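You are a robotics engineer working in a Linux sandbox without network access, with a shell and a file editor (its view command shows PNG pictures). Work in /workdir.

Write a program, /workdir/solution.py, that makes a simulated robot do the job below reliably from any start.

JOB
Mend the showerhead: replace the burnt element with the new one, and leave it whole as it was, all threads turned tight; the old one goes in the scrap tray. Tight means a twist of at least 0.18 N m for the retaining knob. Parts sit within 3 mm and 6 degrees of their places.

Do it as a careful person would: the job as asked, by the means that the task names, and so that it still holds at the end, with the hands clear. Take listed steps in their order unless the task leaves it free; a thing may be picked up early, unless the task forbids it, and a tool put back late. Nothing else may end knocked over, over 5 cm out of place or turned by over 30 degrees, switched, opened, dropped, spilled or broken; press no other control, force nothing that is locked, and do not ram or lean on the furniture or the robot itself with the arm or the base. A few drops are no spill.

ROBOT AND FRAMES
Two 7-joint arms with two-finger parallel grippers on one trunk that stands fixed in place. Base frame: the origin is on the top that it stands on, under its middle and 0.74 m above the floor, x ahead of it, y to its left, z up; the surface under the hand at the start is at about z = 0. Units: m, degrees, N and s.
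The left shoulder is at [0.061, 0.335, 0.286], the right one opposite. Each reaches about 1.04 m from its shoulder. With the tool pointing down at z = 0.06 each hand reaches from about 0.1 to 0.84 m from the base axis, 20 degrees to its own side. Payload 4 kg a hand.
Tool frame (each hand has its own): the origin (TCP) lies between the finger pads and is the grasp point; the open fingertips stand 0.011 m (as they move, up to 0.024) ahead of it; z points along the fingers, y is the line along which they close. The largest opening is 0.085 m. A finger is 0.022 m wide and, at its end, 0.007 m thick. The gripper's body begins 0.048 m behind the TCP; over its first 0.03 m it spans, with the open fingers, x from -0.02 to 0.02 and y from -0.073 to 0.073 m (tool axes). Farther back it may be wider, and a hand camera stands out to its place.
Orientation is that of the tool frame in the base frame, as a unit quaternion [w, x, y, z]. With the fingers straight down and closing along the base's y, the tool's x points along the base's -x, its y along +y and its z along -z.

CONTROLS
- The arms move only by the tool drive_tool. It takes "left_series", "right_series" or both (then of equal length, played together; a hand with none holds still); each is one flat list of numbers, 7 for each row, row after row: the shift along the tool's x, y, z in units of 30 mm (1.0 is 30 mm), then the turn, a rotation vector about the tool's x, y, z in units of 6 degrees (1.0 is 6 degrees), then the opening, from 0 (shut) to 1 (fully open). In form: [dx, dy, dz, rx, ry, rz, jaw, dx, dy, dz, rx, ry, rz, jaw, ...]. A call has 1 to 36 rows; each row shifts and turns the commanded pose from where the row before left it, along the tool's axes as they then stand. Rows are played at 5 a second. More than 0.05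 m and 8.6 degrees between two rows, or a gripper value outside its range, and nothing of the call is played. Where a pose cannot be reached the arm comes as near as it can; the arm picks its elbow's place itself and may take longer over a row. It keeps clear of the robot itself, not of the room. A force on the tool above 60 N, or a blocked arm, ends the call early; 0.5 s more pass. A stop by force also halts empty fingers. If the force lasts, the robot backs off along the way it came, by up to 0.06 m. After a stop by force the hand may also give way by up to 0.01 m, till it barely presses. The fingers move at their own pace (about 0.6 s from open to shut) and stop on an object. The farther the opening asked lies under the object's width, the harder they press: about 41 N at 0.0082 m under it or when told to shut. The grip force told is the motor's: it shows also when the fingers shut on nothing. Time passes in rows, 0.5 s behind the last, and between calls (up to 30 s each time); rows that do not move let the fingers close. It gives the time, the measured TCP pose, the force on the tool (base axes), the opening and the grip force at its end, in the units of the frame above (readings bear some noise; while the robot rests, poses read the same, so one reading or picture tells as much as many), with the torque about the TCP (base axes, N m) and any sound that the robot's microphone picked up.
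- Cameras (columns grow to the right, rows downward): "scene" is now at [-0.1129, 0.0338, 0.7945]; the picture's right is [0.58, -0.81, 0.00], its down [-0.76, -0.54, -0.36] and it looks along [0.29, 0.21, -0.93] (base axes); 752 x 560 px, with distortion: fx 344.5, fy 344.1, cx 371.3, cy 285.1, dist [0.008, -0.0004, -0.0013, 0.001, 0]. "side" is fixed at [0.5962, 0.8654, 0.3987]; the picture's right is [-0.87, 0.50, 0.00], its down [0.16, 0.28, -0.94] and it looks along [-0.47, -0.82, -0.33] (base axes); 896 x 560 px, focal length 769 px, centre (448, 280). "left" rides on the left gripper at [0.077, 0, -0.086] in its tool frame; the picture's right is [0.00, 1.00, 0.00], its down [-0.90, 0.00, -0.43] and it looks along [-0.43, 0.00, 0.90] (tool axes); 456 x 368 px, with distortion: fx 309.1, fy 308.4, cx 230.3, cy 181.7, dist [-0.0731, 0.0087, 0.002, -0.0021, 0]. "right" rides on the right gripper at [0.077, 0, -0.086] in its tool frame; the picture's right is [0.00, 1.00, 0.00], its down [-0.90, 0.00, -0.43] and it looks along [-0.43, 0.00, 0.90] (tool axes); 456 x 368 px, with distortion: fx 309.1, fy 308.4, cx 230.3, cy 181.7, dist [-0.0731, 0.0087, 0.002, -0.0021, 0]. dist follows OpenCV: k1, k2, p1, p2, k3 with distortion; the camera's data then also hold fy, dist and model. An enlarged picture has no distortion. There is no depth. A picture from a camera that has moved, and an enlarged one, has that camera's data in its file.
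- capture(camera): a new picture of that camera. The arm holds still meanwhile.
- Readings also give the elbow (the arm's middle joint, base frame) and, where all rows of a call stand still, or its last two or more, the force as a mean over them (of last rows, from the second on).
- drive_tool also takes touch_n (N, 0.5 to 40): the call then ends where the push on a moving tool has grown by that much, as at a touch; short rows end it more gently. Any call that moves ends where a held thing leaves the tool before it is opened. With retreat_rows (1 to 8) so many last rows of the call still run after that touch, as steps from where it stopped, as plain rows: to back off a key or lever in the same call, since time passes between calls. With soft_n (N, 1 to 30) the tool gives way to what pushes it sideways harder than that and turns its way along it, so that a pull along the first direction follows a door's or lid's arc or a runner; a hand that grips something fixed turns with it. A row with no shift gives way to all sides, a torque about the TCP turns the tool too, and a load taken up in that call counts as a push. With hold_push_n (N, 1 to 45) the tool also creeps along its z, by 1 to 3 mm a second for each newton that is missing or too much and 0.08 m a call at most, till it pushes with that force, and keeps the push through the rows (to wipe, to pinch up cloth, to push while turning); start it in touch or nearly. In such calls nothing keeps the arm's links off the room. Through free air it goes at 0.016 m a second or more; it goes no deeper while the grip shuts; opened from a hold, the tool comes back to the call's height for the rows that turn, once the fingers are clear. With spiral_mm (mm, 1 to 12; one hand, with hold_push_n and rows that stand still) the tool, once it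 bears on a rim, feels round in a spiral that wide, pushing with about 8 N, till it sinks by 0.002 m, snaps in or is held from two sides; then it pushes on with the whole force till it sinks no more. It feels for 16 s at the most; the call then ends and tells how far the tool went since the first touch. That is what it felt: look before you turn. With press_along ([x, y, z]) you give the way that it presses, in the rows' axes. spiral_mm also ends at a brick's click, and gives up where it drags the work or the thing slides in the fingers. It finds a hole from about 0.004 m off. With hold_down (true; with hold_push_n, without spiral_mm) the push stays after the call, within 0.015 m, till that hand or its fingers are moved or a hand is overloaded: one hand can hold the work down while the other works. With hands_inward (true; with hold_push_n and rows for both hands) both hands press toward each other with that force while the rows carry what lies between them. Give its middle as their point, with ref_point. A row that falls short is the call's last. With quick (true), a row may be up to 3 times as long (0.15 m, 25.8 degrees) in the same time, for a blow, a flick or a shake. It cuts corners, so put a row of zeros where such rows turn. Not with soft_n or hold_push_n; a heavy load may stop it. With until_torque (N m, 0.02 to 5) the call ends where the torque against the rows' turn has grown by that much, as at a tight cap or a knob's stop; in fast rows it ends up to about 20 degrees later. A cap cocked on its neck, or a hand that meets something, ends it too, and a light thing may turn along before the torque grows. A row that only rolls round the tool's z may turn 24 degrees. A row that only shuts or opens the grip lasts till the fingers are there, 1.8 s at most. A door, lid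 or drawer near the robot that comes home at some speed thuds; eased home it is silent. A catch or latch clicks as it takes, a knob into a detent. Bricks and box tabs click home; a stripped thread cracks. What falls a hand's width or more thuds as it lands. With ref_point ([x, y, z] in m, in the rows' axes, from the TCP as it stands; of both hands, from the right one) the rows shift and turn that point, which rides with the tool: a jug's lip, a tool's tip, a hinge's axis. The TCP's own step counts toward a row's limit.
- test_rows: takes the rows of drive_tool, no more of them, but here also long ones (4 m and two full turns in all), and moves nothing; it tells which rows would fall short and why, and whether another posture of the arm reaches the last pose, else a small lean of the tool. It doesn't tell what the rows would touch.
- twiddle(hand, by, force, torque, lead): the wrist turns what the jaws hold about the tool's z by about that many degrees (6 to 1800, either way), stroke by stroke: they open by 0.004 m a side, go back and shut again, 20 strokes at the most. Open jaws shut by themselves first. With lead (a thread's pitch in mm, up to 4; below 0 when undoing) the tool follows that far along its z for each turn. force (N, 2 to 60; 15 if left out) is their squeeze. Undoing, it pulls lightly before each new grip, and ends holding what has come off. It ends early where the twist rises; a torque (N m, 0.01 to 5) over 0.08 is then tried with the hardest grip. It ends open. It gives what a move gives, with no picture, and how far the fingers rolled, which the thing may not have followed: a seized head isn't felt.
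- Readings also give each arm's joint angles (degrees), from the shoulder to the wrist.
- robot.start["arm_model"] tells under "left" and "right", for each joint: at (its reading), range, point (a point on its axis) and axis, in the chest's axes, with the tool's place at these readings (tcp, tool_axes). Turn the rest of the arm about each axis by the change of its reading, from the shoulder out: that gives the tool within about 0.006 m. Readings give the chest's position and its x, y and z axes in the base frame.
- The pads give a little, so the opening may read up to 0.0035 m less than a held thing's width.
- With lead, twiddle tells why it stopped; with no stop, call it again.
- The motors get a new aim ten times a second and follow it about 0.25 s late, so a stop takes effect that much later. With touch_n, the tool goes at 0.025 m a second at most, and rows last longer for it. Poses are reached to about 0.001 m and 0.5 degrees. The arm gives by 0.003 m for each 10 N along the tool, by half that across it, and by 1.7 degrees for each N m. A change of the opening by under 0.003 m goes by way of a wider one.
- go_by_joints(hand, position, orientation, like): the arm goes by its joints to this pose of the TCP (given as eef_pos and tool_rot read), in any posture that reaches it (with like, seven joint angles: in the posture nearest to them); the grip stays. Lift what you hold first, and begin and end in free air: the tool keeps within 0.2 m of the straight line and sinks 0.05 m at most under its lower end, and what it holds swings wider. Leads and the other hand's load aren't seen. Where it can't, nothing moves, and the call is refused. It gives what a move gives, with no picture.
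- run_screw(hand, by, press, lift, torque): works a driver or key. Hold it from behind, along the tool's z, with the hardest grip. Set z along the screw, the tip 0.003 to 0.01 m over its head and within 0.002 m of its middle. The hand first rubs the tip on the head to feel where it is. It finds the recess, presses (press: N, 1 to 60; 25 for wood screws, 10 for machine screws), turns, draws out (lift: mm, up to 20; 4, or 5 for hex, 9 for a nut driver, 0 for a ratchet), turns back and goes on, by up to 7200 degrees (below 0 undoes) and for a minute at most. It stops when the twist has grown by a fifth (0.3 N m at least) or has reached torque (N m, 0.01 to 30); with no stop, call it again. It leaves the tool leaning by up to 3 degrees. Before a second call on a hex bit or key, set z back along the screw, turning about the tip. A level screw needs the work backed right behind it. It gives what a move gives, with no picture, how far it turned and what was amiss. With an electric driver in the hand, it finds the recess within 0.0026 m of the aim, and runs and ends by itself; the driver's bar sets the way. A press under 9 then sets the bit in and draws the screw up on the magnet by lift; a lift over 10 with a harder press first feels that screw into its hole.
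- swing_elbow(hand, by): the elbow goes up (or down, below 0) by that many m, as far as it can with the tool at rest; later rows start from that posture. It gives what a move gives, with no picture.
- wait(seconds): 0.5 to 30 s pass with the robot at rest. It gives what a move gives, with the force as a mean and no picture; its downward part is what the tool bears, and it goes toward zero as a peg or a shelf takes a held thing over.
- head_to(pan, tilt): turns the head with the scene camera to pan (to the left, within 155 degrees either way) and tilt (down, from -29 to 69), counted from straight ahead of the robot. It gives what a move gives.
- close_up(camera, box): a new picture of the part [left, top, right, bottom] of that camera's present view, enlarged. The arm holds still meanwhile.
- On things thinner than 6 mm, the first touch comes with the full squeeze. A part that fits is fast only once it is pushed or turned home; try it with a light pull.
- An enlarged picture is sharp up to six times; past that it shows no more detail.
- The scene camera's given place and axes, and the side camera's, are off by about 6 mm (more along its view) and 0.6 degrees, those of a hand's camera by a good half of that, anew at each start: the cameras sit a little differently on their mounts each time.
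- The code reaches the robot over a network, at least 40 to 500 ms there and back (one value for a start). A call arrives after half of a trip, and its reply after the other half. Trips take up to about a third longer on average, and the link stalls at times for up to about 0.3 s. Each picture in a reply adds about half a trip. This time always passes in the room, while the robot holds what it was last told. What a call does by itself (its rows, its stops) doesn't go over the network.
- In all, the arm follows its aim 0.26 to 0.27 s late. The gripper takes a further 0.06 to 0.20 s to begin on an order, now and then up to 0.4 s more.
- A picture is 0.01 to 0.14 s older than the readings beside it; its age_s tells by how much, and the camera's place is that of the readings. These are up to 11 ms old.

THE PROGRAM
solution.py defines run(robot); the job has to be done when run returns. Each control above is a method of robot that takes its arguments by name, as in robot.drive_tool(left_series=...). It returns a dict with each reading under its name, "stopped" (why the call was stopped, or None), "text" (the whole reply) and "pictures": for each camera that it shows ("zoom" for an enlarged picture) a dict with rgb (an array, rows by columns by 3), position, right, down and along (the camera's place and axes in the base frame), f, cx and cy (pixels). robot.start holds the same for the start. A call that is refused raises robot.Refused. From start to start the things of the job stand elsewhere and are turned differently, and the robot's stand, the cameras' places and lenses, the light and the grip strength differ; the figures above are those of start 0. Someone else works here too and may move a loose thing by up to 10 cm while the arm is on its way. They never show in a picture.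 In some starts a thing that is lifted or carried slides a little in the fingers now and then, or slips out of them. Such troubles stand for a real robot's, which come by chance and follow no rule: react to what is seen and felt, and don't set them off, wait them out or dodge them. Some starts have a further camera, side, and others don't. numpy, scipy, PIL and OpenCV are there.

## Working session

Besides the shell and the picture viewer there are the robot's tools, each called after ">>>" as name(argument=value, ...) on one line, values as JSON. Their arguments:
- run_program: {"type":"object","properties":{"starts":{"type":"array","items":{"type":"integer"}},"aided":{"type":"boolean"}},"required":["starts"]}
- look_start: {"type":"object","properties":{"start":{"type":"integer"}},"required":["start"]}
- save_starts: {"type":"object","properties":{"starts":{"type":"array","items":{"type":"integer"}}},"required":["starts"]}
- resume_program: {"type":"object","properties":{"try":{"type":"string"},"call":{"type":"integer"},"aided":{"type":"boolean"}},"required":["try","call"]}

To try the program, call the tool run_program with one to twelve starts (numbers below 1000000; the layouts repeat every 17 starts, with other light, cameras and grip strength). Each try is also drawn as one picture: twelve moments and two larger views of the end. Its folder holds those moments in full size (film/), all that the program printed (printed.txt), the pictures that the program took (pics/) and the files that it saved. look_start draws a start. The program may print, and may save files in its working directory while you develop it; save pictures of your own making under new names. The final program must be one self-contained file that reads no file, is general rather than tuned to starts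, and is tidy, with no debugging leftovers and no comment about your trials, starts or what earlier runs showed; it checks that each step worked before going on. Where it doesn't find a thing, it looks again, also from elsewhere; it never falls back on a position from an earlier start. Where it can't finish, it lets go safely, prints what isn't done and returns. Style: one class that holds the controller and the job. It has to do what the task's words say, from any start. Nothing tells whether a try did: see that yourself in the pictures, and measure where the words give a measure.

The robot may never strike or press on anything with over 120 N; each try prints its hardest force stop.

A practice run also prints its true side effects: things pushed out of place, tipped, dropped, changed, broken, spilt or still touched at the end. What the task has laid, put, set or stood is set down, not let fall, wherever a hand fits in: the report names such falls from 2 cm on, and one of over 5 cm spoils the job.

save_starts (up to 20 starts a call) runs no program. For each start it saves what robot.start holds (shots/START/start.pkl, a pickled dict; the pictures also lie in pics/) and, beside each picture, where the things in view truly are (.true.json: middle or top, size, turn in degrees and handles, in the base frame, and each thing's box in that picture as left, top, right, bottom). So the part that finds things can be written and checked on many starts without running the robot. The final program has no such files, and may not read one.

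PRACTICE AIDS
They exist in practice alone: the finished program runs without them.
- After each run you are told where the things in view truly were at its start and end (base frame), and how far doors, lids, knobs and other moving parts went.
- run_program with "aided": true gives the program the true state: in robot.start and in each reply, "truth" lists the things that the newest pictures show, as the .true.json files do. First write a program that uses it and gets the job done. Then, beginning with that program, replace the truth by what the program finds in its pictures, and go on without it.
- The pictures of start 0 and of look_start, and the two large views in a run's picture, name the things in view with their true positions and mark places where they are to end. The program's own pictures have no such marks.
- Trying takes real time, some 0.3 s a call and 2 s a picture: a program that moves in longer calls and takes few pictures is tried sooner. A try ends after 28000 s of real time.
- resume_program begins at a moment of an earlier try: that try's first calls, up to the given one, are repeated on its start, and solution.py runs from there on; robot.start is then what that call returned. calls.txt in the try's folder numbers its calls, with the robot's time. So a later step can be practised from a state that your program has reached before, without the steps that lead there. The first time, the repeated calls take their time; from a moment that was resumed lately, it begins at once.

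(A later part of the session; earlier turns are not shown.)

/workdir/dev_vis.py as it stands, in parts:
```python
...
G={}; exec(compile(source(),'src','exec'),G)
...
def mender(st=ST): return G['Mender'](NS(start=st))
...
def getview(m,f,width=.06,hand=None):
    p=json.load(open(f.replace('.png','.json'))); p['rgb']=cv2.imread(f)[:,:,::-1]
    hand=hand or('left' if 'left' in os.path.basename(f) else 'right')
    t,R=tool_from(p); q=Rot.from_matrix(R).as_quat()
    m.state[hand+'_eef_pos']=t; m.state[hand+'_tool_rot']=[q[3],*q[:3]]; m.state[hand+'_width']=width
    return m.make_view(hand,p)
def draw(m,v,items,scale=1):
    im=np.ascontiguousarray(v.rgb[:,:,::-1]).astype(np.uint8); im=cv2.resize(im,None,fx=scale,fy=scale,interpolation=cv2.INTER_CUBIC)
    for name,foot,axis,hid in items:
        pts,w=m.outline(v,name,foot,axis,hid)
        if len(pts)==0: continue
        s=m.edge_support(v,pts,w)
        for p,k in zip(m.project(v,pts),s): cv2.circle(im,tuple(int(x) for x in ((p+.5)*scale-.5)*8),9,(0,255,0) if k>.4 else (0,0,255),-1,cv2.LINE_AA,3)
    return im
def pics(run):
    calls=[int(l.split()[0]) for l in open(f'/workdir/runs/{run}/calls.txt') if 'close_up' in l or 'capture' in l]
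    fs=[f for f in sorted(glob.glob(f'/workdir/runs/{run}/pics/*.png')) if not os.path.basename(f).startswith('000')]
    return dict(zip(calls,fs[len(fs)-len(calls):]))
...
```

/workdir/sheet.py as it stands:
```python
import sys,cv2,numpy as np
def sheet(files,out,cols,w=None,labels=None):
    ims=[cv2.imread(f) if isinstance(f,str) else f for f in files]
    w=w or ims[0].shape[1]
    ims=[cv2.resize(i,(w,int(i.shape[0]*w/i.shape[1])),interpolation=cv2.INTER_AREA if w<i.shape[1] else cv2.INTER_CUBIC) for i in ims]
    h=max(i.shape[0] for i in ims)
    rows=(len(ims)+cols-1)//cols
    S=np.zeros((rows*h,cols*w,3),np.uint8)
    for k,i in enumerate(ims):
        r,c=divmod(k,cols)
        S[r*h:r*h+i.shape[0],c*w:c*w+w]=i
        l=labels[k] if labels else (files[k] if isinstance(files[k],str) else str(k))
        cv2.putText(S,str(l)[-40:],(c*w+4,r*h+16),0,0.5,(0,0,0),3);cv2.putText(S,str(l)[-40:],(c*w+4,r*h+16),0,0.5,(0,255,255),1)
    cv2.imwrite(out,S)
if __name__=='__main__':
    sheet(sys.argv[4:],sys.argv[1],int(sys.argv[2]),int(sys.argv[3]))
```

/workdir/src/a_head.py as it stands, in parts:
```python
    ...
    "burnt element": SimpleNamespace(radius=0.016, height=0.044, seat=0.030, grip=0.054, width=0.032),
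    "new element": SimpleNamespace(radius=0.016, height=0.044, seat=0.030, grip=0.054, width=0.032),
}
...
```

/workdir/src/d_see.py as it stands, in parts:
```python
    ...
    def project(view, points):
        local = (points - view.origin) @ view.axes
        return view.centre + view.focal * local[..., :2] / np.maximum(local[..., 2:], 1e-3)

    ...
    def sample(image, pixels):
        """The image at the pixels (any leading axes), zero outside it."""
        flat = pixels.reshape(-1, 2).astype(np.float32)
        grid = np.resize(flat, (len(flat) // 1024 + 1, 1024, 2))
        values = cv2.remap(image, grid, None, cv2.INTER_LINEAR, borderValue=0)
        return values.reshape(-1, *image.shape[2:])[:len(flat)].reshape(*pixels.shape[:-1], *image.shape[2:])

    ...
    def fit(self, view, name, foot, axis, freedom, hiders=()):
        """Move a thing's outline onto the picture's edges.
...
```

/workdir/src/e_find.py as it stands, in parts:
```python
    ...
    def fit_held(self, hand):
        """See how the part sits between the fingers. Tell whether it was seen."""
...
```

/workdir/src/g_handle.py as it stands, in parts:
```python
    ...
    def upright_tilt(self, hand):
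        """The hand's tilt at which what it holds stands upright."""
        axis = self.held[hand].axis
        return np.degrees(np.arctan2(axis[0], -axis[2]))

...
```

```bash
cd /workdir; for s in 30 32 34 35 36; do echo == $s; sed -n '/TIP/,$p' runs/018_start$s/log.txt | grep -v onthread | cut -c12-230 | sed -e 's/ T \[.*//' | awk '/^P /{gsub(/[\[\]]/," "); printf "(%s,%s)>%s,%s z%.1f F%.0f,%.0f,%.0f | ", $2,$3,$5,$6,$7,$9,$10,$11; n++; if(n%4==0) print ""; next} {print}'; done
```

```text
== 30
TIP [183.07 160.59] [ 0.  0. 27.]
 held knob [-0.59 -0.22 27.69] 0.0 err [-0.58 -0.26 -1.19]
(0.,0.)>-0.28,0.37 z125.1 F-0,-1,0 | (0.,-1.)>0.9,-1.07 z125.6 F-1,-0,0 | (0.,1.)>0.62,0.57 z125.8 F-1,-1,0 | (0.,-2.)>0.15,-1.46 z124.8 F-0,0,1 | 
(0.,2.)>0.45,2.04 z126.2 F-0,-1,7 | (-1.,0.)>-0.58,0.97 z125.1 F-0,-2,6 | (-1.,-1.)>-0.3,-0.17 z124.6 F-1,-1,3 | (-1.,1.)>-1.48,2.27 z126.3 F0,-0,0 | 
(-1.,-2.)>-0.81,-1.82 z121.9 F-1,1,0 | (-1.,2.)>-0.28,2.27 z126.1 F0,-0,0 | (1.,0.)>2.52,-0.33 z126.1 F-0,0,0 | (1.,-1.)>0.84,-0.5 z126.2 F-0,-0,0 | 
(1.,1.)>1.04,0.5 z126.4 F0,0,0 | (1.,-2.)>0.64,-1.1 z125.3 F0,0,-0 | (1.,2.)>1.74,2.2 z126.5 F0,-0,0 | (-2.,0.)>-1.95,-0.06 z125.3 F0,-2,1 | 
(-2.,-1.)>-1.66,-0.3 z125.2 F-0,-1,0 | (-2.,1.)>-1.46,2.6 z126.4 F0,-0,0 | (2.,0.)>2.54,0.1 z126.2 F-0,-0,1 | (2.,-1.)>2.14,-0.2 z126.2 F0,-1,1 | 
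(2.,1.)>2.24,2.2 z126.4 F-0,-0,0 | MID [-0.75 -1.  ] 8
(-0.75,-1.)>0.3,-0.39 z125.6 F-0,-1,0 |  turn 228 220 124.6 False [0.3, -0.1, 0.0] [-0.05, 0.0, 0.02] 0.0321
 turn 220 212 124.9 False [-0.1, 1.3, -0.3] [-0.01, 0.0, 0.0] 0.0321
 turn 212 204 125.2 False [0.3, -0.8, 2.6] [-0.05, -0.01, 0.04] 0.0321
 turn 204 196 125.4 False [1.6, 0.0, 1.5] [0.03, -0.03, -0.02] 0.0321
 turn 196 188 125.3 False [-0.7, 1.1, 0.0] [0.01, -0.04, -0.02] 0.0321
 turn 188 180 125.5 False [0.0, 0.4, -0.1] [0.0, 0.02, 0.01] 0.0321
 turn 180 172 125.3 False [-0.7, -0.9, 2.8] [-0.02, 0.04, 0.03] 0.0321
 turn 172 164 125.2 False [-0.1, 0.5, 2.1] [-0.02, 0.01, 0.0] 0.0321
ENGAGED after 64.0
 turn 164 228 126.5 False [0.1, 0.0, -0.6] [0.0, -0.03, -0.01] 0.0321
(1.25,-1.)>1.,-1.04 z125.1 F-2,-1,0 |  turn 228 180 121.9 False [-3.5, 0.1, 1.3] [0.0, 0.0, 0.01] 0.0321
PRESSED TURN [0.002, 0] [  1.78  -0.12 122.12] [-3.5, 0.1, 1.3]
 turn 180 228 122.3 False [1.3, 0.6, -0.5] [0.0, -0.06, -0.52] 0.0316
(-0.75,-3.8)>-0.47,-3.97 z126.5 F0,-1,0 | 
 turn 228 180 123.3 False [1.3, -0.1, 3.4] [0.02, -0.06, 0.03] 0.0316
PRESSED TURN [0, -0.0028] [  2.15  -1.41 125.41] [1.3, -0.1, 3.4]
 turn 180 228 125.6 False [-0.7, 0.0, -0.1] [0.02, -0.01, -0.01] 0.0316
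(-3.75,-1.)>-3.77,-0.07 z126.3 F-0,0,0 | SPIRAL [ -0.07  -3.34 122.11] [7.3, 4.3, 9.4] ['time: 475.5', 'the right tool went since the first touch: [0.0029, -0.0043, -0.0041]']
== 32
TIP [139.01  93.82] [ 0.  0. 27.]
 held knob [ 0.74 -0.25 26.64] -0.0 err [0.34 0.21 0.06]
(0.,0.)>-0.17,1.2 z126.3 F0,-0,0 | (0.,-1.)>0.36,0.35 z123.7 F0,-0,0 | (0.,1.)>0.03,1.5 z126.3 F-1,-0,-0 | (0.,-2.)>0.15,-0.53 z123.6 F0,3,0 | 
(0.,2.)>-0.42,3.07 z128.1 F-0,0,1 | (-1.,0.)>-0.04,0.35 z126.4 F0,-1,0 | (-1.,-1.)>-0.3,-0.62 z123.5 F1,1,-0 | (-1.,1.)>-0.94,1.45 z127.3 F0,-1,-0 | 
(-1.,-2.)>-0.5,-1.12 z123.5 F1,2,-0 | (-1.,2.)>-0.52,2.07 z128.0 F-0,0,0 | (1.,0.)>1.38,0.87 z128.1 F0,0,1 | (1.,-1.)>0.76,-0.58 z126.6 F-1,0,1 | 
(1.,1.)>0.97,0.9 z127.3 F-1,-2,1 | (1.,-2.)>0.59,-1.23 z126.3 F0,0,-0 | (1.,2.)>1.63,1.9 z128.0 F-0,0,0 | (-2.,0.)>-2.07,0.5 z127.5 F-0,-0,0 | 
(-2.,-1.)>-2.17,-0.7 z126.3 F0,0,0 | (-2.,1.)>-1.44,1.05 z127.1 F1,-1,1 | (2.,0.)>2.43,0.6 z127.7 F-0,0,0 | (2.,-1.)>2.53,-1.2 z127.6 F0,0,0 | 
(2.,1.)>1.73,0.8 z127.6 F-0,-0,0 | MID [-0.5 -1.5] 4
(-0.5,-1.5)>-0.6,-0.62 z123.4 F1,2,-0 |  turn 239 231 122.3 False [2.1, -2.0, 2.0] [0.0, -0.02, 0.0] 0.0316
ENGAGED after 8.0
 turn 231 239 123.3 False [-0.7, -0.4, 0.4] [-0.08, -0.29, -0.01] 0.0316
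(1.5,-1.5)>1.2,-0.92 z126.8 F-1,0,0 |  turn 239 191 123.6 False [-1.8, 0.3, -0.5] [-0.05, -0.01, -0.03] 0.0316
PRESSED TURN [0.002, 0] [  1.63  -0.14 123.45] [-1.8, 0.3, -0.5]
 turn 191 239 123.6 False [-1.5, 1.0, 0.3] [0.03, 0.03, 0.02] 0.0316
(-0.5,-4.3)>-0.37,-3.9 z127.7 F0,-0,0 | 
 turn 239 191 124.5 False [-1.4, 1.3, 4.2] [0.06, 0.06, -0.01] 0.0316
PRESSED TURN [0, -0.0028] [ -0.14  -1.22 125.96] [-1.4, 1.3, 4.2]
 turn 191 239 125.9 False [-0.5, 0.1, -0.3] [0.04, 0.03, -0.03] 0.0316
(-3.5,-1.5)>-2.37,-1.57 z126.7 F0,-0,0 | SPIRAL [ -0.27   0.06 123.16] [0.3, 2.0, 6.3] ['time: 408.8', 'the right tool went since the first touch: [0.0014, 0.0001, -0.0032]']
== 34
TIP [126.39 192.1 ] [ 0.  0. 27.]
 held knob [-0.65 -0.12 28.15] 0.0 err [-0.65  0.58 -0.75]
(0.,0.)>-0.44,0.27 z122.3 F-0,0,0 | (0.,-1.)>-0.79,-0.37 z122.8 F0,2,0 | (0.,1.)>-0.74,1.07 z125.3 F-0,-0,-0 | (0.,-2.)>-0.44,-0.11 z122.2 F-0,1,7 | 
(0.,2.)>-0.54,2.57 z126.5 F0,-1,0 | (-1.,0.)>-1.13,0.02 z122.5 F2,1,1 | (-1.,-1.)>-0.99,0.03 z122.5 F1,-0,7 | (-1.,1.)>-1.24,1.07 z125.8 F0,-1,0 | 
(-1.,-2.)>-1.49,-1.21 z122.3 F1,3,0 | (-1.,2.)>-1.74,1.87 z126.8 F0,-1,1 | (1.,0.)>-0.15,-0.08 z122.5 F-2,-0,1 | (1.,-1.)>-0.4,-0.47 z122.2 F-1,1,0 | 
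(1.,1.)>0.36,0.67 z125.7 F-0,-1,0 | (1.,-2.)>-0.34,-0.81 z122.3 F-1,2,7 | (1.,2.)>0.46,2.27 z126.7 F0,-0,1 | (-2.,0.)>-1.69,0.42 z125.8 F1,-1,1 | 
(-2.,-1.)>-1.79,-0.53 z125.5 F0,0,0 | (-2.,1.)>-2.53,1.17 z126.5 F0,-1,0 | (2.,0.)>0.96,-0.17 z125.8 F-1,0,0 | (2.,-1.)>0.91,-0.53 z125.5 F-0,-0,0 | 
(2.,1.)>0.91,1.27 z126.0 F-0,-1,0 | MID [ 0.  -0.8] 10
(0.,-0.8)>-0.47,-0.16 z122.3 F-0,0,0 |  turn 173 165 121.3 False [2.2, -2.4, 2.1] [-0.01, -0.05, 0.03] 0.0321
ENGAGED after 8.0
 turn 165 173 122.4 False [-0.1, -0.5, -0.8] [0.03, 0.03, -0.01] 0.0321
 turn 173 189 122.4 False [0.8, -2.2, -0.7] [-0.04, -0.01, 0.05] 0.0321
(2.,-0.8)>0.16,-0.27 z122.2 F-2,1,0 |  turn 173 125 119.1 False [-2.6, 0.1, 5.2] [0.08, 0.04, 0.03] 0.0321
PRESSED TURN [0.002, 0] [  0.3    1.07 121.95] [-2.6, 0.1, 5.2]
 turn 125 173 122.2 False [0.0, 0.3, 1.1] [0.0, 0.0, -0.01] 0.0321
 turn 173 189 122.4 False [-1.2, -0.6, -0.1] [-0.01, 0.01, 0.01] 0.0321
(0.,-3.6)>-0.43,-3.35 z126.8 F-0,-0,0 | 
 turn 173 125 123.7 False [0.7, 2.6, -0.5] [0.06, -0.01, 0.0] 0.0321
PRESSED TURN [0, -0.0028] [  0.2   -1.8  123.86] [0.7, 2.6, -0.5]
 turn 125 173 123.9 False [1.0, 0.4, -2.0] [0.04, 0.01, -0.38] 0.0321
(-3.,-0.8)>-3.42,-0.87 z127.5 F0,-0,0 | SPIRAL [ -1.36  -4.18 122.75] [6.5, 3.0, 6.3] ['time: 442.0', 'the right tool went since the first touch: [0.0022, -0.0042, -0.0046]']
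== 35
TIP [248.32 -70.3 ] [ 0.  0. 27.]
 held knob [ 1.48  0.85 26.21] -0.0 err [ 1.47  1.06 -0.01]
(0.,0.)>0.37,0.27 z123.7 F0,0,0 | (0.,-1.)>-0.32,-0.36 z123.7 F0,2,-0 | (0.,1.)>0.34,1.46 z126.9 F-0,-1,1 | (0.,-2.)>0.38,-1.16 z123.8 F-1,3,-0 | 
(0.,2.)>0.64,1.86 z128.2 F0,0,0 | (-1.,0.)>-0.68,0.25 z123.6 F1,-1,0 | (-1.,-1.)>-0.71,-0.66 z123.6 F1,1,-0 | (-1.,1.)>-0.3,1.13 z127.1 F-0,-1,0 | 
(-1.,-2.)>-0.94,-1.17 z123.6 F2,2,0 | (-1.,2.)>-0.56,2.36 z128.3 F-0,0,0 | (1.,0.)>1.54,1.06 z128.4 F0,-0,0 | (1.,-1.)>1.3,-0.57 z127.6 F-0,-0,0 | 
(1.,1.)>1.64,1.96 z128.3 F-0,-0,0 | (1.,-2.)>0.14,-1.64 z127.1 F-0,-0,-0 | (1.,2.)>0.74,2.96 z128.3 F0,0,1 | (-2.,0.)>-0.9,0.33 z126.9 F-0,-1,1 | 
(-2.,-1.)>-1.15,-0.74 z123.8 F1,-0,0 | (-2.,1.)>-1.1,1.43 z128.0 F-0,-0,0 | (2.,0.)>1.84,0.66 z128.2 F0,0,0 | (2.,-1.)>2.74,0.16 z128.1 F-0,0,0 | 
(2.,1.)>2.54,1.96 z128.2 F0,-0,0 | MID [-0.71 -1.  ] 7
(-0.71,-1.)>-1.29,-0.7 z123.7 F0,-1,1 |  turn 250 242 122.7 False [1.4, -3.5, 3.9] [-0.02, 0.04, -0.01] 0.0316
ENGAGED after 8.0
 turn 242 250 123.8 False [0.1, -0.7, 0.1] [0.01, 0.04, 0.01] 0.0316
(1.29,-1.)>2.1,-0.07 z128.2 F-0,-0,0 |  turn 250 202 125.0 False [1.3, -1.5, 7.4] [-0.06, -0.01, 0.03] 0.0316
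PRESSED TURN [0.002, 0] [  3.68   1.14 128.3 ] [1.3, -1.5, 7.4]
 turn 202 250 128.4 False [0.9, -0.7, 0.2] [0.0, -0.02, 0.01] 0.0316
(-0.71,-3.8)>-0.08,-2.3 z127.1 F-1,1,1 | 
 turn 250 202 123.9 False [0.0, 0.9, 0.1] [0.05, 0.04, -0.01] 0.0312
PRESSED TURN [0, -0.0028] [  0.01  -2.03 123.49] [0.0, 0.9, 0.1]
 turn 202 250 123.7 False [-0.9, 1.6, 0.3] [0.01, 0.01, -0.01] 0.0312
(-3.71,-1.)>-2.96,-0.12 z128.3 F-0,-0,-0 | SPIRAL [ -3.04   0.02 123.78] [-0.9, -2.7, 9.6] ['time: 393.4', 'the right tool went since the first touch: [-0.0005, -0.0008, -0.0042]']
== 36
TIP [ 226.38 -117.91] [ 0.  0. 27.]
 held knob [ 0.9   0.51 26.58] 0.0 err [ 0.47 -0.21  0.12]
(0.,0.)>0.18,-0.05 z123.1 F1,-0,0 | (0.,-1.)>-0.22,-0.4 z123.1 F0,0,0 | (0.,1.)>-0.02,1.35 z126.9 F0,-1,0 | (0.,-2.)>0.13,-1.45 z123.4 F-0,2,0 | 
(0.,2.)>-0.02,2.6 z127.8 F-0,-0,0 | (-1.,0.)>-1.72,-0.1 z126.2 F1,-0,-0 | (-1.,-1.)>-0.92,-0.9 z123.2 F1,-0,0 | (-1.,1.)>-1.02,1.55 z127.7 F-0,0,1 | 
(-1.,-2.)>-0.92,-1.5 z123.2 F0,0,0 | (-1.,2.)>-1.52,2.8 z127.7 F-0,-0,0 | (1.,0.)>0.33,0.45 z127.8 F0,-0,1 | (1.,-1.)>0.58,-1.8 z127.3 F-2,0,1 | 
(1.,1.)>1.28,0.8 z127.6 F-0,0,1 | (1.,-2.)>-0.17,-1.95 z126.5 F-1,-0,0 | (1.,2.)>0.48,1.8 z127.7 F1,-0,0 | (-2.,0.)>-1.97,-0.45 z126.6 F-0,-1,1 | 
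(-2.,-1.)>-2.07,-1.16 z123.3 F2,-1,0 | (-2.,1.)>-1.82,1.15 z127.8 F0,-0,0 | (2.,0.)>1.93,0. z127.6 F-0,-0,0 | (2.,-1.)>1.43,-1.3 z127.7 F-0,0,0 | 
(2.,1.)>2.58,0.8 z130.6 F0,-0,1 | MID [-0.67 -1.17] 6
(-0.67,-1.17)>-0.47,-0.75 z129.7 F-0,-0,0 |  turn 176 168 128.7 False [-1.5, -0.3, 2.4] [-0.05, 0.02, 0.01] 0.0318
 turn 168 160 128.3 False [-0.9, -1.6, 2.0] [-0.02, 0.04, 0.01] 0.0318
 turn 160 152 127.5 False [-1.5, -0.5, 0.2] [-0.05, 0.01, -0.02] 0.0318
 turn 152 144 127.2 False [-0.1, 0.9, 0.1] [0.05, -0.02, 0.02] 0.0318
 turn 144 136 125.0 False [-1.8, 0.3, 2.5] [-0.02, 0.01, 0.03] 0.0318
ENGAGED after 40.0
 turn 136 176 126.4 False [0.2, -1.7, -0.9] [-0.05, 0.0, -0.38] 0.0321
(1.33,-1.17)>1.17,-1.41 z131.1 F-0,-0,0 |  turn 176 128 128.0 False [1.1, -1.2, 8.5] [-0.07, 0.02, 0.03] 0.0321
PRESSED TURN [0.002, 0] [  2.37   0.41 131.12] [1.1, -1.2, 8.5]
 turn 128 176 131.3 False [0.6, -0.7, 0.7] [0.0, 0.0, 0.01] 0.0321
(-0.67,-3.97)>-0.56,-3.75 z131.4 F0,0,1 | 
 turn 176 128 128.3 False [-3.0, 0.2, 8.0] [-0.03, 0.11, 0.01] 0.0321
PRESSED TURN [0, -0.0028] [ -0.41  -2.05 130.92] [-3.0, 0.2, 8.0]
 turn 128 176 131.2 False [-0.1, 0.3, 0.3] [-0.03, 0.01, -0.01] 0.0321
(-3.67,-1.17)>-3.31,-1.15 z129.7 F0,-0,0 | SPIRAL [ -2.65  -0.28 126.32] [0.0, -2.7, 8.1] ['time: 400.3', 'the right tool went since the first touch: [0.0002, 0.0, -0.0003]']
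```

```bash
cd /workdir; for s in 30 32 34 35 36; do echo == $s; sed -n '1,/TIP/p' runs/018_start$s/log.txt | grep -E "onrod|grasp|turn|onthread|TROUBLE|STOP|HEARD|LOST| see" | tail -19 | cut -c1-150; done
```

```text
== 30
 42   89.6  see rose [183.03 159.77  66.1 ] moved [ 0.2  -0.13  0.1 ] 0.8 109 err [ 0.03 -0.23  0.1 ]
 46   95.3  see rose [182.97 160.24  66.11] moved [-0.06  0.46  0.11] 0.79 107 err [-0.03  0.24  0.11]
 46   95.3  onrod knob [-0.14 -0.05 -0.23] err [-0.17  0.19 -0.23]
 49  101.1  grasp right knob [211.84   0.  ] [-1.38 -0.   28.1 ] 0.0319 [-0.8, -2.1, 2.1]
 50  104.9  turn 212 368 116.5 False [-1.1, -3.2, 4.9] [0.04, -0.02, -0.03] 0.0319
 52  117.0  turn 128 368 117.4 False [-1.2, -0.7, 0.8] [0.14, 0.02, 0.02] 0.0315
 54  128.7  turn 128 368 118.2 False [-1.1, -1.0, 0.3] [-0.02, 0.0, 0.03] 0.0318
 56  140.6  turn 128 368 119.0 False [0.7, -0.4, -0.4] [-0.04, 0.03, -0.02] 0.0318
 58  152.3  turn 128 368 119.9 False [-2.4, 0.8, 0.9] [0.02, 0.06, 0.0] 0.0318
 60  164.0  turn 128 368 120.7 False [1.7, 1.5, 0.1] [-0.04, -0.01, -0.01] 0.031
 62  175.7  turn 128 368 121.5 False [1.8, 1.1, 0.0] [0.04, -0.15, 0.03] 0.0321
 65  179.3  onthread True 148.5
 67  191.0  turn 128 368 122.4 False [2.2, 0.2, 0.8] [0.0, -0.01, 0.03] 0.0321
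 69  193.3  onthread True 149.4
 71  205.0  turn 128 368 123.2 False [0.6, -2.0, 0.1] [-0.03, 0.01, 0.0] 0.0311
 74  208.7  onthread True 150.2
 76  220.2  turn 128 368 124.0 False [1.0, -1.0, -1.1] [-0.02, -0.01, -0.04] 0.0321
 79  223.8  onthread False 151.0
 83  232.5  see rose [183.07 160.59  66.14] moved [0.1  0.36 0.14] 0.79 116 err [0.07 0.59 0.14]
== 32
 42   85.9  see rose [139.11  93.22  65.9 ] moved [ 0.16 -0.32 -0.1 ] 0.79 107 err [-0.89  0.22 -0.1 ]
 46   91.9  see rose [139.03  93.38  65.91] moved [-0.08  0.16 -0.09] 0.79 110 err [ 0.03 -0.62 -0.09]
 46   91.9  onrod knob [ 0.03  0.16 -0.44] err [ 0.06 -0.45 -0.44]
 49   97.6  grasp right knob [239.47   0.  ] [ 0.6 -0.  27. ] 0.0321 [-0.8, 0.0, 0.3]
 50  101.0  turn 239 371 116.5 False [2.9, -0.4, 0.8] [0.01, 0.01, -0.03] 0.0321
 52  113.2  turn 131 371 117.3 False [0.1, -0.3, 0.3] [0.03, -0.01, 0.01] 0.0321
 54  125.1  turn 131 371 118.1 False [2.7, 1.1, -1.6] [0.04, -0.06, -0.03] 0.0313
 56  137.0  turn 131 371 119.0 False [-0.6, -1.0, -1.8] [-0.02, -0.01, 0.03] 0.0322
 58  148.6  turn 131 371 119.8 False [1.6, 2.2, 0.7] [-0.08, -0.01, -0.06] 0.0322
 60  160.1  turn 131 371 120.6 False [0.9, -0.5, 1.2] [-0.04, 0.01, 0.01] 0.0312
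 62  171.8  turn 131 371 121.5 False [1.6, -0.7, 1.4] [0.0, -0.01, 0.04] 0.0317
 64  174.1  onthread True 148.5
 66  186.0  turn 131 371 122.3 False [0.8, -1.0, 3.4] [-0.07, -0.03, 0.02] 0.0322
 69  189.7  onthread True 149.3
 71  201.2  turn 131 371 123.1 False [0.4, 0.3, 0.3] [-0.02, 0.01, 0.03] 0.0316
 73  203.5  onthread True 150.1
 75  215.4  turn 131 371 124.0 False [1.0, 0.4, 1.0] [0.0, 0.03, -0.01] 0.0316
 78  219.1  onthread False 151.0
 82  227.1  see rose [139.01  93.82  65.91] moved [-0.02  0.43 -0.09] 0.77 121 err [ 0.01 -0.18 -0.09]
== 34
 65  154.1  turn 83 203 119.4 False [-1.1, -2.3, 0.1] [0.02, 0.01, -0.02] 0.0318
 67  161.6  turn 83 203 119.8 False [0.6, 0.4, -0.4] [0.02, 0.01, 0.04] 0.0319
 69  168.8  turn 83 203 120.2 False [-2.1, -1.4, 0.4] [0.0, 0.04, -0.03] 0.0317
 71  176.3  turn 83 203 120.7 False [-0.6, -1.1, -1.4] [-0.03, 0.04, 0.01] 0.0317
 73  183.8  turn 83 203 121.1 False [-0.5, 0.0, 0.0] [0.02, 0.06, 0.05] 0.0318
 75  185.8  onthread True 148.1
 77  194.3  turn 83 203 121.5 False [-0.9, 0.0, 0.8] [0.07, -0.02, -0.02] 0.0316
 79  196.5  onthread True 148.5
 81  204.7  turn 83 203 121.9 False [0.4, -1.8, 4.0] [-0.03, 0.04, -0.01] 0.0316
 84  208.8  onthread True 148.9
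 86  218.2  turn 83 203 122.3 False [0.5, 0.8, -3.5] [0.04, 0.0, 0.02] 0.0318
 88  220.3  onthread True 149.3
 90  228.8  turn 83 203 122.7 False [0.2, -1.5, 2.1] [0.05, 0.04, -0.04] 0.0318
 93  232.1  onthread True 149.7
 95  240.3  turn 83 203 123.2 False [1.6, -0.2, -0.2] [-0.02, -0.01, 0.05] 0.0318
 97  242.4  onthread True 150.2
 99  250.6  turn 83 203 123.6 False [-0.5, -1.1, 2.6] [0.0, 0.02, 0.0] 0.0321
102  253.9  onthread False 150.6
106  258.8  see rose [126.39 192.1   65.93] moved [-0.21 -0.21 -0.07] 0.76 120 err [-0.61  0.1  -0.07]
== 35
 41   83.0  see rose [248.06 -70.38  66.06] moved [-0.08  0.08  0.06] 0.76 111 err [ 0.06 -0.38  0.06]
 45   89.1  see rose [247.97 -70.3   66.05] moved [-0.09  0.08  0.05] 0.77 111 err [ 0.97 -0.3   0.05]
 45   89.1  onrod knob [-0.07 -0.02 -0.03] err [ 0.89 -0.32 -0.03]
 48   94.5  grasp right knob [250.27   0.  ] [ 0.53  0.   26.3 ] 0.0315 [-1.3, 0.5, -0.3]
 49   97.8  turn 250 382 116.5 False [1.3, 1.0, -1.9] [-0.03, -0.07, -0.04] 0.0315
 51  110.0  turn 142 382 117.3 False [-0.6, -1.0, -0.3] [-0.02, -0.02, -0.06] 0.0324
 53  121.4  turn 142 382 118.1 False [-0.1, -1.0, 0.9] [-0.06, 0.01, 0.0] 0.0315
 55  133.4  turn 142 382 119.0 False [-0.5, -1.0, 1.0] [-0.02, 0.05, 0.02] 0.0315
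 57  144.8  turn 142 382 119.8 False [-1.4, -2.2, 3.4] [-0.02, -0.03, -0.04] 0.032
 59  156.6  turn 142 382 120.6 False [-0.7, -1.0, 3.7] [0.01, 0.02, -0.02] 0.0316
 61  168.2  turn 142 382 121.5 False [-0.6, 0.3, 3.8] [-0.02, 0.06, 0.0] 0.0316
 63  170.4  onthread True 148.5
 65  181.8  turn 142 382 122.3 False [0.4, 0.1, 0.7] [-0.02, -0.03, -0.02] 0.0319
 67  183.9  onthread True 149.3
 69  196.1  turn 142 382 123.1 False [-1.2, -2.2, 4.5] [0.12, 0.04, 0.04] 0.0316
 72  199.6  onthread True 150.1
 74  211.2  turn 142 382 124.0 False [-1.0, 1.3, -1.0] [0.04, 0.02, 0.02] 0.0316
 77  214.7  onthread False 151.0
 81  222.6  see rose [248.32 -70.3   66.05] moved [ 0.36 -0.    0.05] 0.77 122 err [0.32 0.7  0.05]
== 36
 41   82.1  see rose [ 226.27 -117.18   66.08] moved [-0.05 -0.23  0.08] 0.81 108 err [ 0.27 -0.18  0.08]
 45   87.4  see rose [ 226.29 -117.22   66.08] moved [ 0.02 -0.03  0.08] 0.81 109 err [ 0.29 -0.22  0.08]
 45   87.4  onrod knob [-0.14 -0.17 -0.16] err [ 0.16 -0.38 -0.16]
 48   92.4  grasp right knob [176.45   0.  ] [-0.78  0.   26.2 ] 0.0318 [0.3, 0.7, 0.7]
 49   95.6  turn 176 308 116.5 False [0.8, 0.8, -2.6] [-0.02, -0.01, 0.04] 0.0318
 51  107.0  turn 68 308 117.3 False [-0.3, 0.1, 1.3] [0.02, 0.02, -0.02] 0.0318
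 53  118.6  turn 68 308 118.1 False [0.2, -0.9, 3.9] [0.0, 0.06, 0.03] 0.032
 55  130.3  turn 68 308 119.0 False [2.0, -1.9, 0.5] [-0.07, 0.03, 0.01] 0.0313
 57  141.8  turn 68 308 119.8 False [-0.2, -1.4, 2.6] [-0.01, 0.07, 0.0] 0.0313
 59  153.2  turn 68 308 120.6 False [-1.1, -0.7, 0.7] [0.03, 0.04, 0.02] 0.032
 61  164.8  turn 68 308 121.5 False [2.5, -1.8, 3.1] [-0.05, 0.05, -0.05] 0.0317
 63  166.9  onthread True 148.5
 65  178.5  turn 68 308 122.3 False [0.4, -1.2, 0.8] [-0.01, -0.04, 0.0] 0.0317
 67  180.5  onthread True 149.3
 69  191.9  turn 68 308 123.1 False [-0.8, 0.9, 3.9] [-0.01, 0.0, 0.0] 0.032
 72  195.1  onthread True 150.1
 74  206.7  turn 68 308 124.0 False [-0.8, 0.3, -0.7] [0.01, -0.01, -0.03] 0.0316
 77  209.9  onthread False 151.0
 81  217.5  see rose [ 226.38 -117.91   65.99] moved [ 0.09 -0.69 -0.01] 0.8 120 err [ 0.38  0.09 -0.01]
```

```bash
cd /workdir; cat > t19.py <<'E'
from dev_vis import *
import re
from sheet import sheet
UP=G['UP']; S=G['SHAPES']
S['rod']=NS(sections=[(0.116,0.004,0.1268,0.004)],rings=[(0.128,0.003),(0.1268,0.004)],face=(0.128,0,0.002),colour='pale')
ims=[]
for n in (30,32,34,35,36):
    run=f'018_start{n}'; L=open(f'runs/{run}/log.txt').read().split('\n'); P=pics(run)
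    num=lambda l:[float(x) for x in re.findall(r'-?\d+\.\d*',l[11:])]
    mount=np.array(num([l for l in L if ' mount' in l][0]))/1000; tip=[l for l in L if 'TIP' in l][0]; c=int(tip.split()[0]); rod=np.array(num(tip)[:2])/1000
    m=mender(); m.mount['right']=mount; m.rod=rod; m.stack.remove('knob')
    v=getview(m,P[c],.032,'right'); v2=getview(m,P[c+1],.032,'right')
    f=m.fit(v,'rod',np.r_[rod,0],UP,np.eye(2,6)*.002)
    print(n,mount*1000,(f.foot[:2]-rod)*1000,f.score,f.points,'x_t',v.tool[1][:2,0], (f.foot[:2]-rod)@v.tool[1][:2,:2]*1000)
    ims+=[draw(m,v,[('rod',f.foot,UP,[])]),draw(m,v2,[])]
sheet(ims,'v/a.png',4,450)
E
python3 t19.py
```

```text
30 [ 0.79  2.16 -2.29  0.79  0.37 -3.22] [ 0.127  -0.0856] 0.8935200367965652 33 x_t [0.847  0.5316] [0.0621 0.14  ]
32 [ 1.98 -1.51  1.56 -6.28 -2.68  5.57] [0.2056 0.169 ] 0.73060640083155 33 x_t [0.5103 0.86  ] [0.2503 0.0906]
34 [ 1.22  0.58 -9.32  1.95  1.17  3.17] [ 0.131  -0.0009] 0.8090752938379683 33 x_t [ 1.     -0.0071] [0.131 0.   ]
35 [-2.42 -3.83 -0.56 -3.29  0.05 -3.5 ] [0.1556 0.1389] 0.6659353317286971 33 x_t [0.3327 0.943 ] [0.1827 0.1005]
36 [ 4.6   0.26  4.64 -2.72 -0.04  0.87] [ 0.0699 -0.2531] 0.818805587113967 33 x_t [ 0.9982 -0.0594] [0.0848 0.2485]
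```

View /workdir/v/a.png

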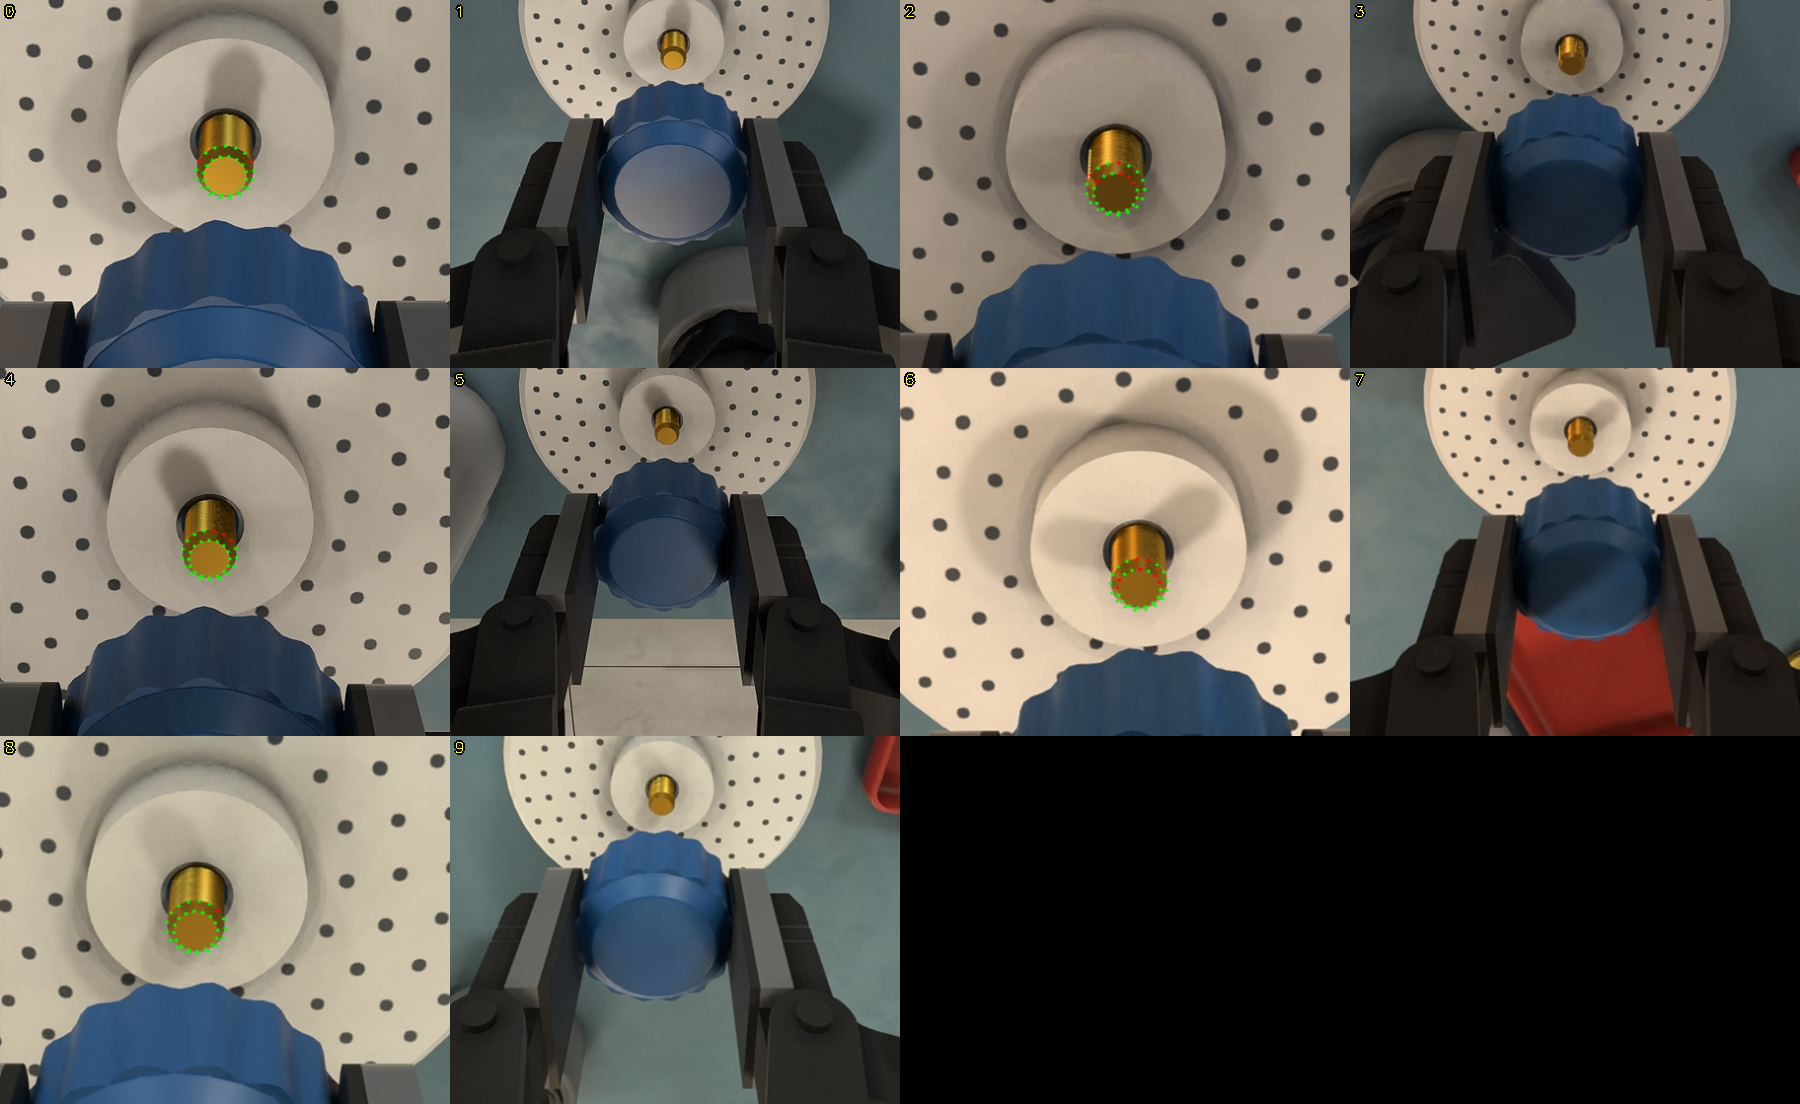

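```bash
cd /workdir; cat > t20.py <<'E'
from dev_vis import *
import re
from sheet import sheet
UP=G['UP']; S=G['SHAPES']
num=lambda l:[float(x) for x in re.findall(r'-?\d+\.\d*',l[11:])]
ims=[]; prof={}
for n in (31,33,37,38,39,40,30,32,35,36):
    run=f'018_start{n}'; L=open(f'runs/{run}/log.txt').read().split('\n'); P=pics(run)
    ml=[l for l in L if ' mount' in l][0]; h=ml.split()[3]; mount=np.array(num(ml))/1000
    l=[l for l in L if 'onrod' in l][0]; c=int(l.split()[0]); rod=np.array(num([k for k in L if k.startswith(l[:4]) and 'see rose' in k][0])[:2])/1000
    m=mender(); m.mount[h]=mount; m.rod=rod
    v=getview(m,P[c],.047,h); foot=np.r_[rod,.116]
    for z in (0,.015,.018):
        a=np.linspace(0,2*np.pi,180,endpoint=False); r=np.arange(.009,.0185,.0001)
        pts=foot+z*UP+r[None,:,None]*np.stack([np.cos(a),np.sin(a),0*a],-1)[:,None]
        pol=m.sample(v.rgb,m.project(v,pts)); k=np.argmax(np.c_[np.cos(a),np.sin(a)]@v.tool[1][:2,0]); pol=np.roll(pol,90-k,0)
        prof.setdefault(z,[]).append(pol)
    ims.append(draw(m,v,[('knob',foot,UP,[])],3)[300:800,430:930])
rows=[np.hstack([cv2.resize(p.transpose(1,0,2)[::-1,:,::-1].astype(np.uint8),None,fx=2,fy=2) for p in prof[z][:5]]) for z in prof]
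im=np.vstack(rows)
for j in range(3):
    for rr in (.012,.014,.016): y=int(j*190+(0.0184-rr)/.0001*2); im[y,::6]=(0,0,255)
cv2.imwrite('v/b.png',im); sheet(ims[:4],'v/a.png',4,450)
cv2.imwrite('v/b.png',np.vstack([im,cv2.resize(cv2.imread('v/a.png'),(1800,450))]))
E
python3 t20.py
```

```text
(no output)
```

View /workdir/v/b.png

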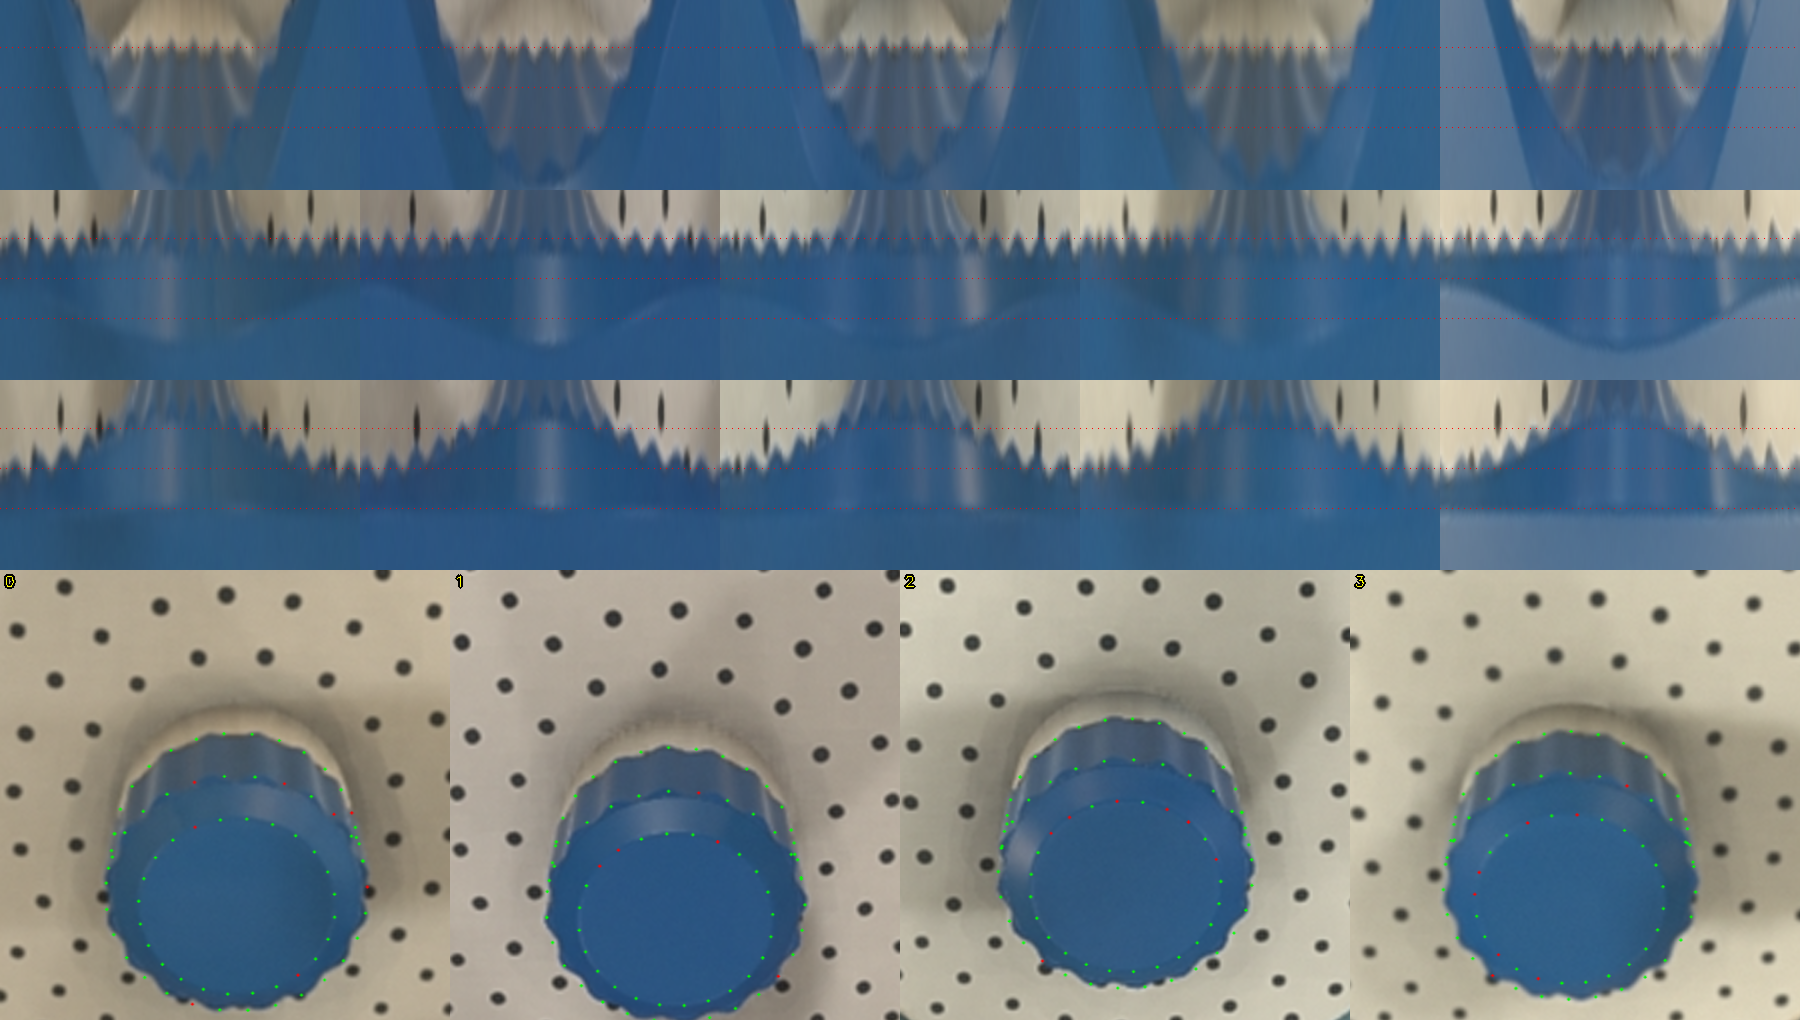

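```bash
cd /workdir; cat > t21.py <<'E'
from dev_vis import *
import re
UP=G['UP']; S=G['SHAPES']
num=lambda l:[float(x) for x in re.findall(r'-?\d+\.\d*',l[11:])]
D=[]
for n,dx,dz,dy in ((30,1.04,-1.6,-.5),(32,.53,.05,-.1),(34,.42,-1.15,-.5),(35,.6,.2,.2),(36,.54,-.3,-.9)):
    run=f'018_start{n}'; L=open(f'runs/{run}/log.txt').read().split('\n'); P=pics(run)
    mount=np.array(num([l for l in L if ' mount' in l][0]))/1000; l=[l for l in L if ' held ' in l][0]; c=int(l.split()[0])
    D.append((mount,P[c],np.array(num(l)[:3])+[dx,dy,dz]))
for rings in ([(0,.0161),(.015,.0161),(.018,.0119)],[(0,.0158),(.015,.0158),(.018,.0119)],[(0,.0157),(.015,.0156),(.018,.0119)],[(0,.0158),(.015,.0158),(.018,.0118)],[(0.0005,.0158),(.015,.0158),(.018,.0119)]):
    S['knob'].rings=rings; S['knob'].sections=[(0,rings[0][1],.015,rings[0][1])]; E=[]
    for mount,f,t in D:
        m=mender(); m.mount['right']=mount; v=getview(m,f,.032,'right'); m.close_up=lambda *a:v
        m.held['right']=NS(name='knob',foot=.027*UP,axis=-UP); m.fit_held('right'); E.append(np.r_[m.held['right'].foot*1000-t,m.upright_tilt('right')])
    print(rings); print(np.round(E,2).T)
E
python3 t21.py
```

```text
[(0, 0.0161), (0.015, 0.0161), (0.018, 0.0119)]
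[[-1.   -0.33  0.06 -0.77 -0.93]
 [ 0.73  0.55  0.24 -0.88  0.77]
 [ 0.3  -1.41 -0.7  -1.2  -0.89]
 [-0.    0.   -0.    0.    0.  ]]
[(0, 0.0158), (0.015, 0.0158), (0.018, 0.0119)]
[[-1.07 -0.39  0.42 -0.12 -0.14]
 [ 0.73  0.62  0.27 -0.89  0.82]
 [ 0.42 -1.29 -1.16 -1.85 -1.5 ]
 [-0.    0.   -0.    0.    0.  ]]
[(0, 0.0157), (0.015, 0.0156), (0.018, 0.0119)]
[[-0.77 -0.28  0.48 -0.42 -1.1 ]
 [ 0.74  0.63  0.19 -0.89  0.79]
 [ 0.08 -1.44 -1.18 -1.56 -0.71]
 [-0.    0.   -0.    0.    0.  ]]
[(0, 0.0158), (0.015, 0.0158), (0.018, 0.0118)]
[[-0.37  0.35  1.    0.28  0.12]
 [ 0.74  0.62  0.27 -0.93  0.81]
 [-0.5  -2.17 -1.92 -2.37 -1.85]
 [-0.    0.   -0.    0.    0.  ]]
[(0.0005, 0.0158), (0.015, 0.0158), (0.018, 0.0119)]
[[-1.1  -0.34  0.81 -0.12 -0.1 ]
 [ 0.73  0.62  0.37 -0.88  0.81]
 [ 0.45 -1.35 -1.66 -1.85 -1.54]
 [-0.    0.   -0.    0.    0.  ]]
```

```bash
cd /workdir; for s in 17 18 19 20 21 22 23 24 25 26 27 28; do echo "== $s: $(grep -E ' grasp | held ' runs/017_start$s/log.txt | sed -e 's/burnt element/burnt/; s/new element/new/; s/[][]/ /g' | awk '$3=="grasp"{t=$2; z=$10; next} {d=$7-z; if (d>1.6||d<-1.8) printf "%s(%.0fs %+.1f) ", $4, $2-t, d; else printf "%s(%.0fs) ", substr($4,1,1),$2-t}')"; done
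```

```text
== 17: knob(180s -6.0) r(5s) s(10s) c(6s) 
== 18: knob(144s -7.9) r(5s) s(5s) c(6s) b(18s) n(5s) c(4s) s(5s) r(4s) k(26s) 
== 19: knob(139s -6.3) r(5s) s(5s) c(6s) b(18s) n(5s) c(4s) s(5s) r(4s) k(23s) 
== 20: knob(146s -5.6) r(7s) s(6s) c(7s) b(17s) n(4s) c(5s) s(5s) r(5s) k(22s) 
== 21: 
== 22: knob(156s -6.4) r(5s) s(6s) c(6s) b(19s) new(8s -3.0) new(19s -3.0) new(31s -3.3) new(42s -3.2) new(57s -2.9) new(73s -2.8) new(96s -2.4) new(122s -2.9) new(150s -2.7) new(175s -3.3) new(199s -2.7) new(226s -2.8) new(256s -3.0) new(283s -2.7) new(307s -3.3) new(327s -3.4) new(341s -3.2) new(352s -3.3) new(361s -2.5) new(370s -3.1) 
== 23: r(5s) s(4s) c(7s) burnt(19s +8.2) burnt(26s +4.9) new(14s +2.1) n(6s) c(5s) s(4s) r(5s) k(24s) 
== 24: knob(143s -7.4) r(5s) s(5s) c(7s) b(22s) n(8s) c(5s) s(6s) r(5s) k(26s) 
== 25: knob(143s -8.0) r(5s) s(5s) c(7s) b(20s) n(4s) n(13s) c(4s) s(5s) r(5s) k(24s) 
== 26: knob(141s -6.8) r(6s) strainer(5s +2.7) c(6s) b(18s) n(5s) c(5s) s(5s) rose(5s +4.2) k(24s) knob(123s +1.7) the(247s -26.9) 
== 27: knob(146s -6.4) r(5s) s(4s) c(6s) b(19s) new(5s +5.0) new(12s +2.8) c(5s) s(4s) r(5s) k(23s) k(111s) k(212s) 
== 28: knob(148s -2.8) r(5s) s(4s) c(11s) b(18s) n(4s) c(5s) s(4s) r(4s) k(22s) k(120s) knob(173s +3.5) knob(270s +6.6) knob(306s +9.4) 
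```

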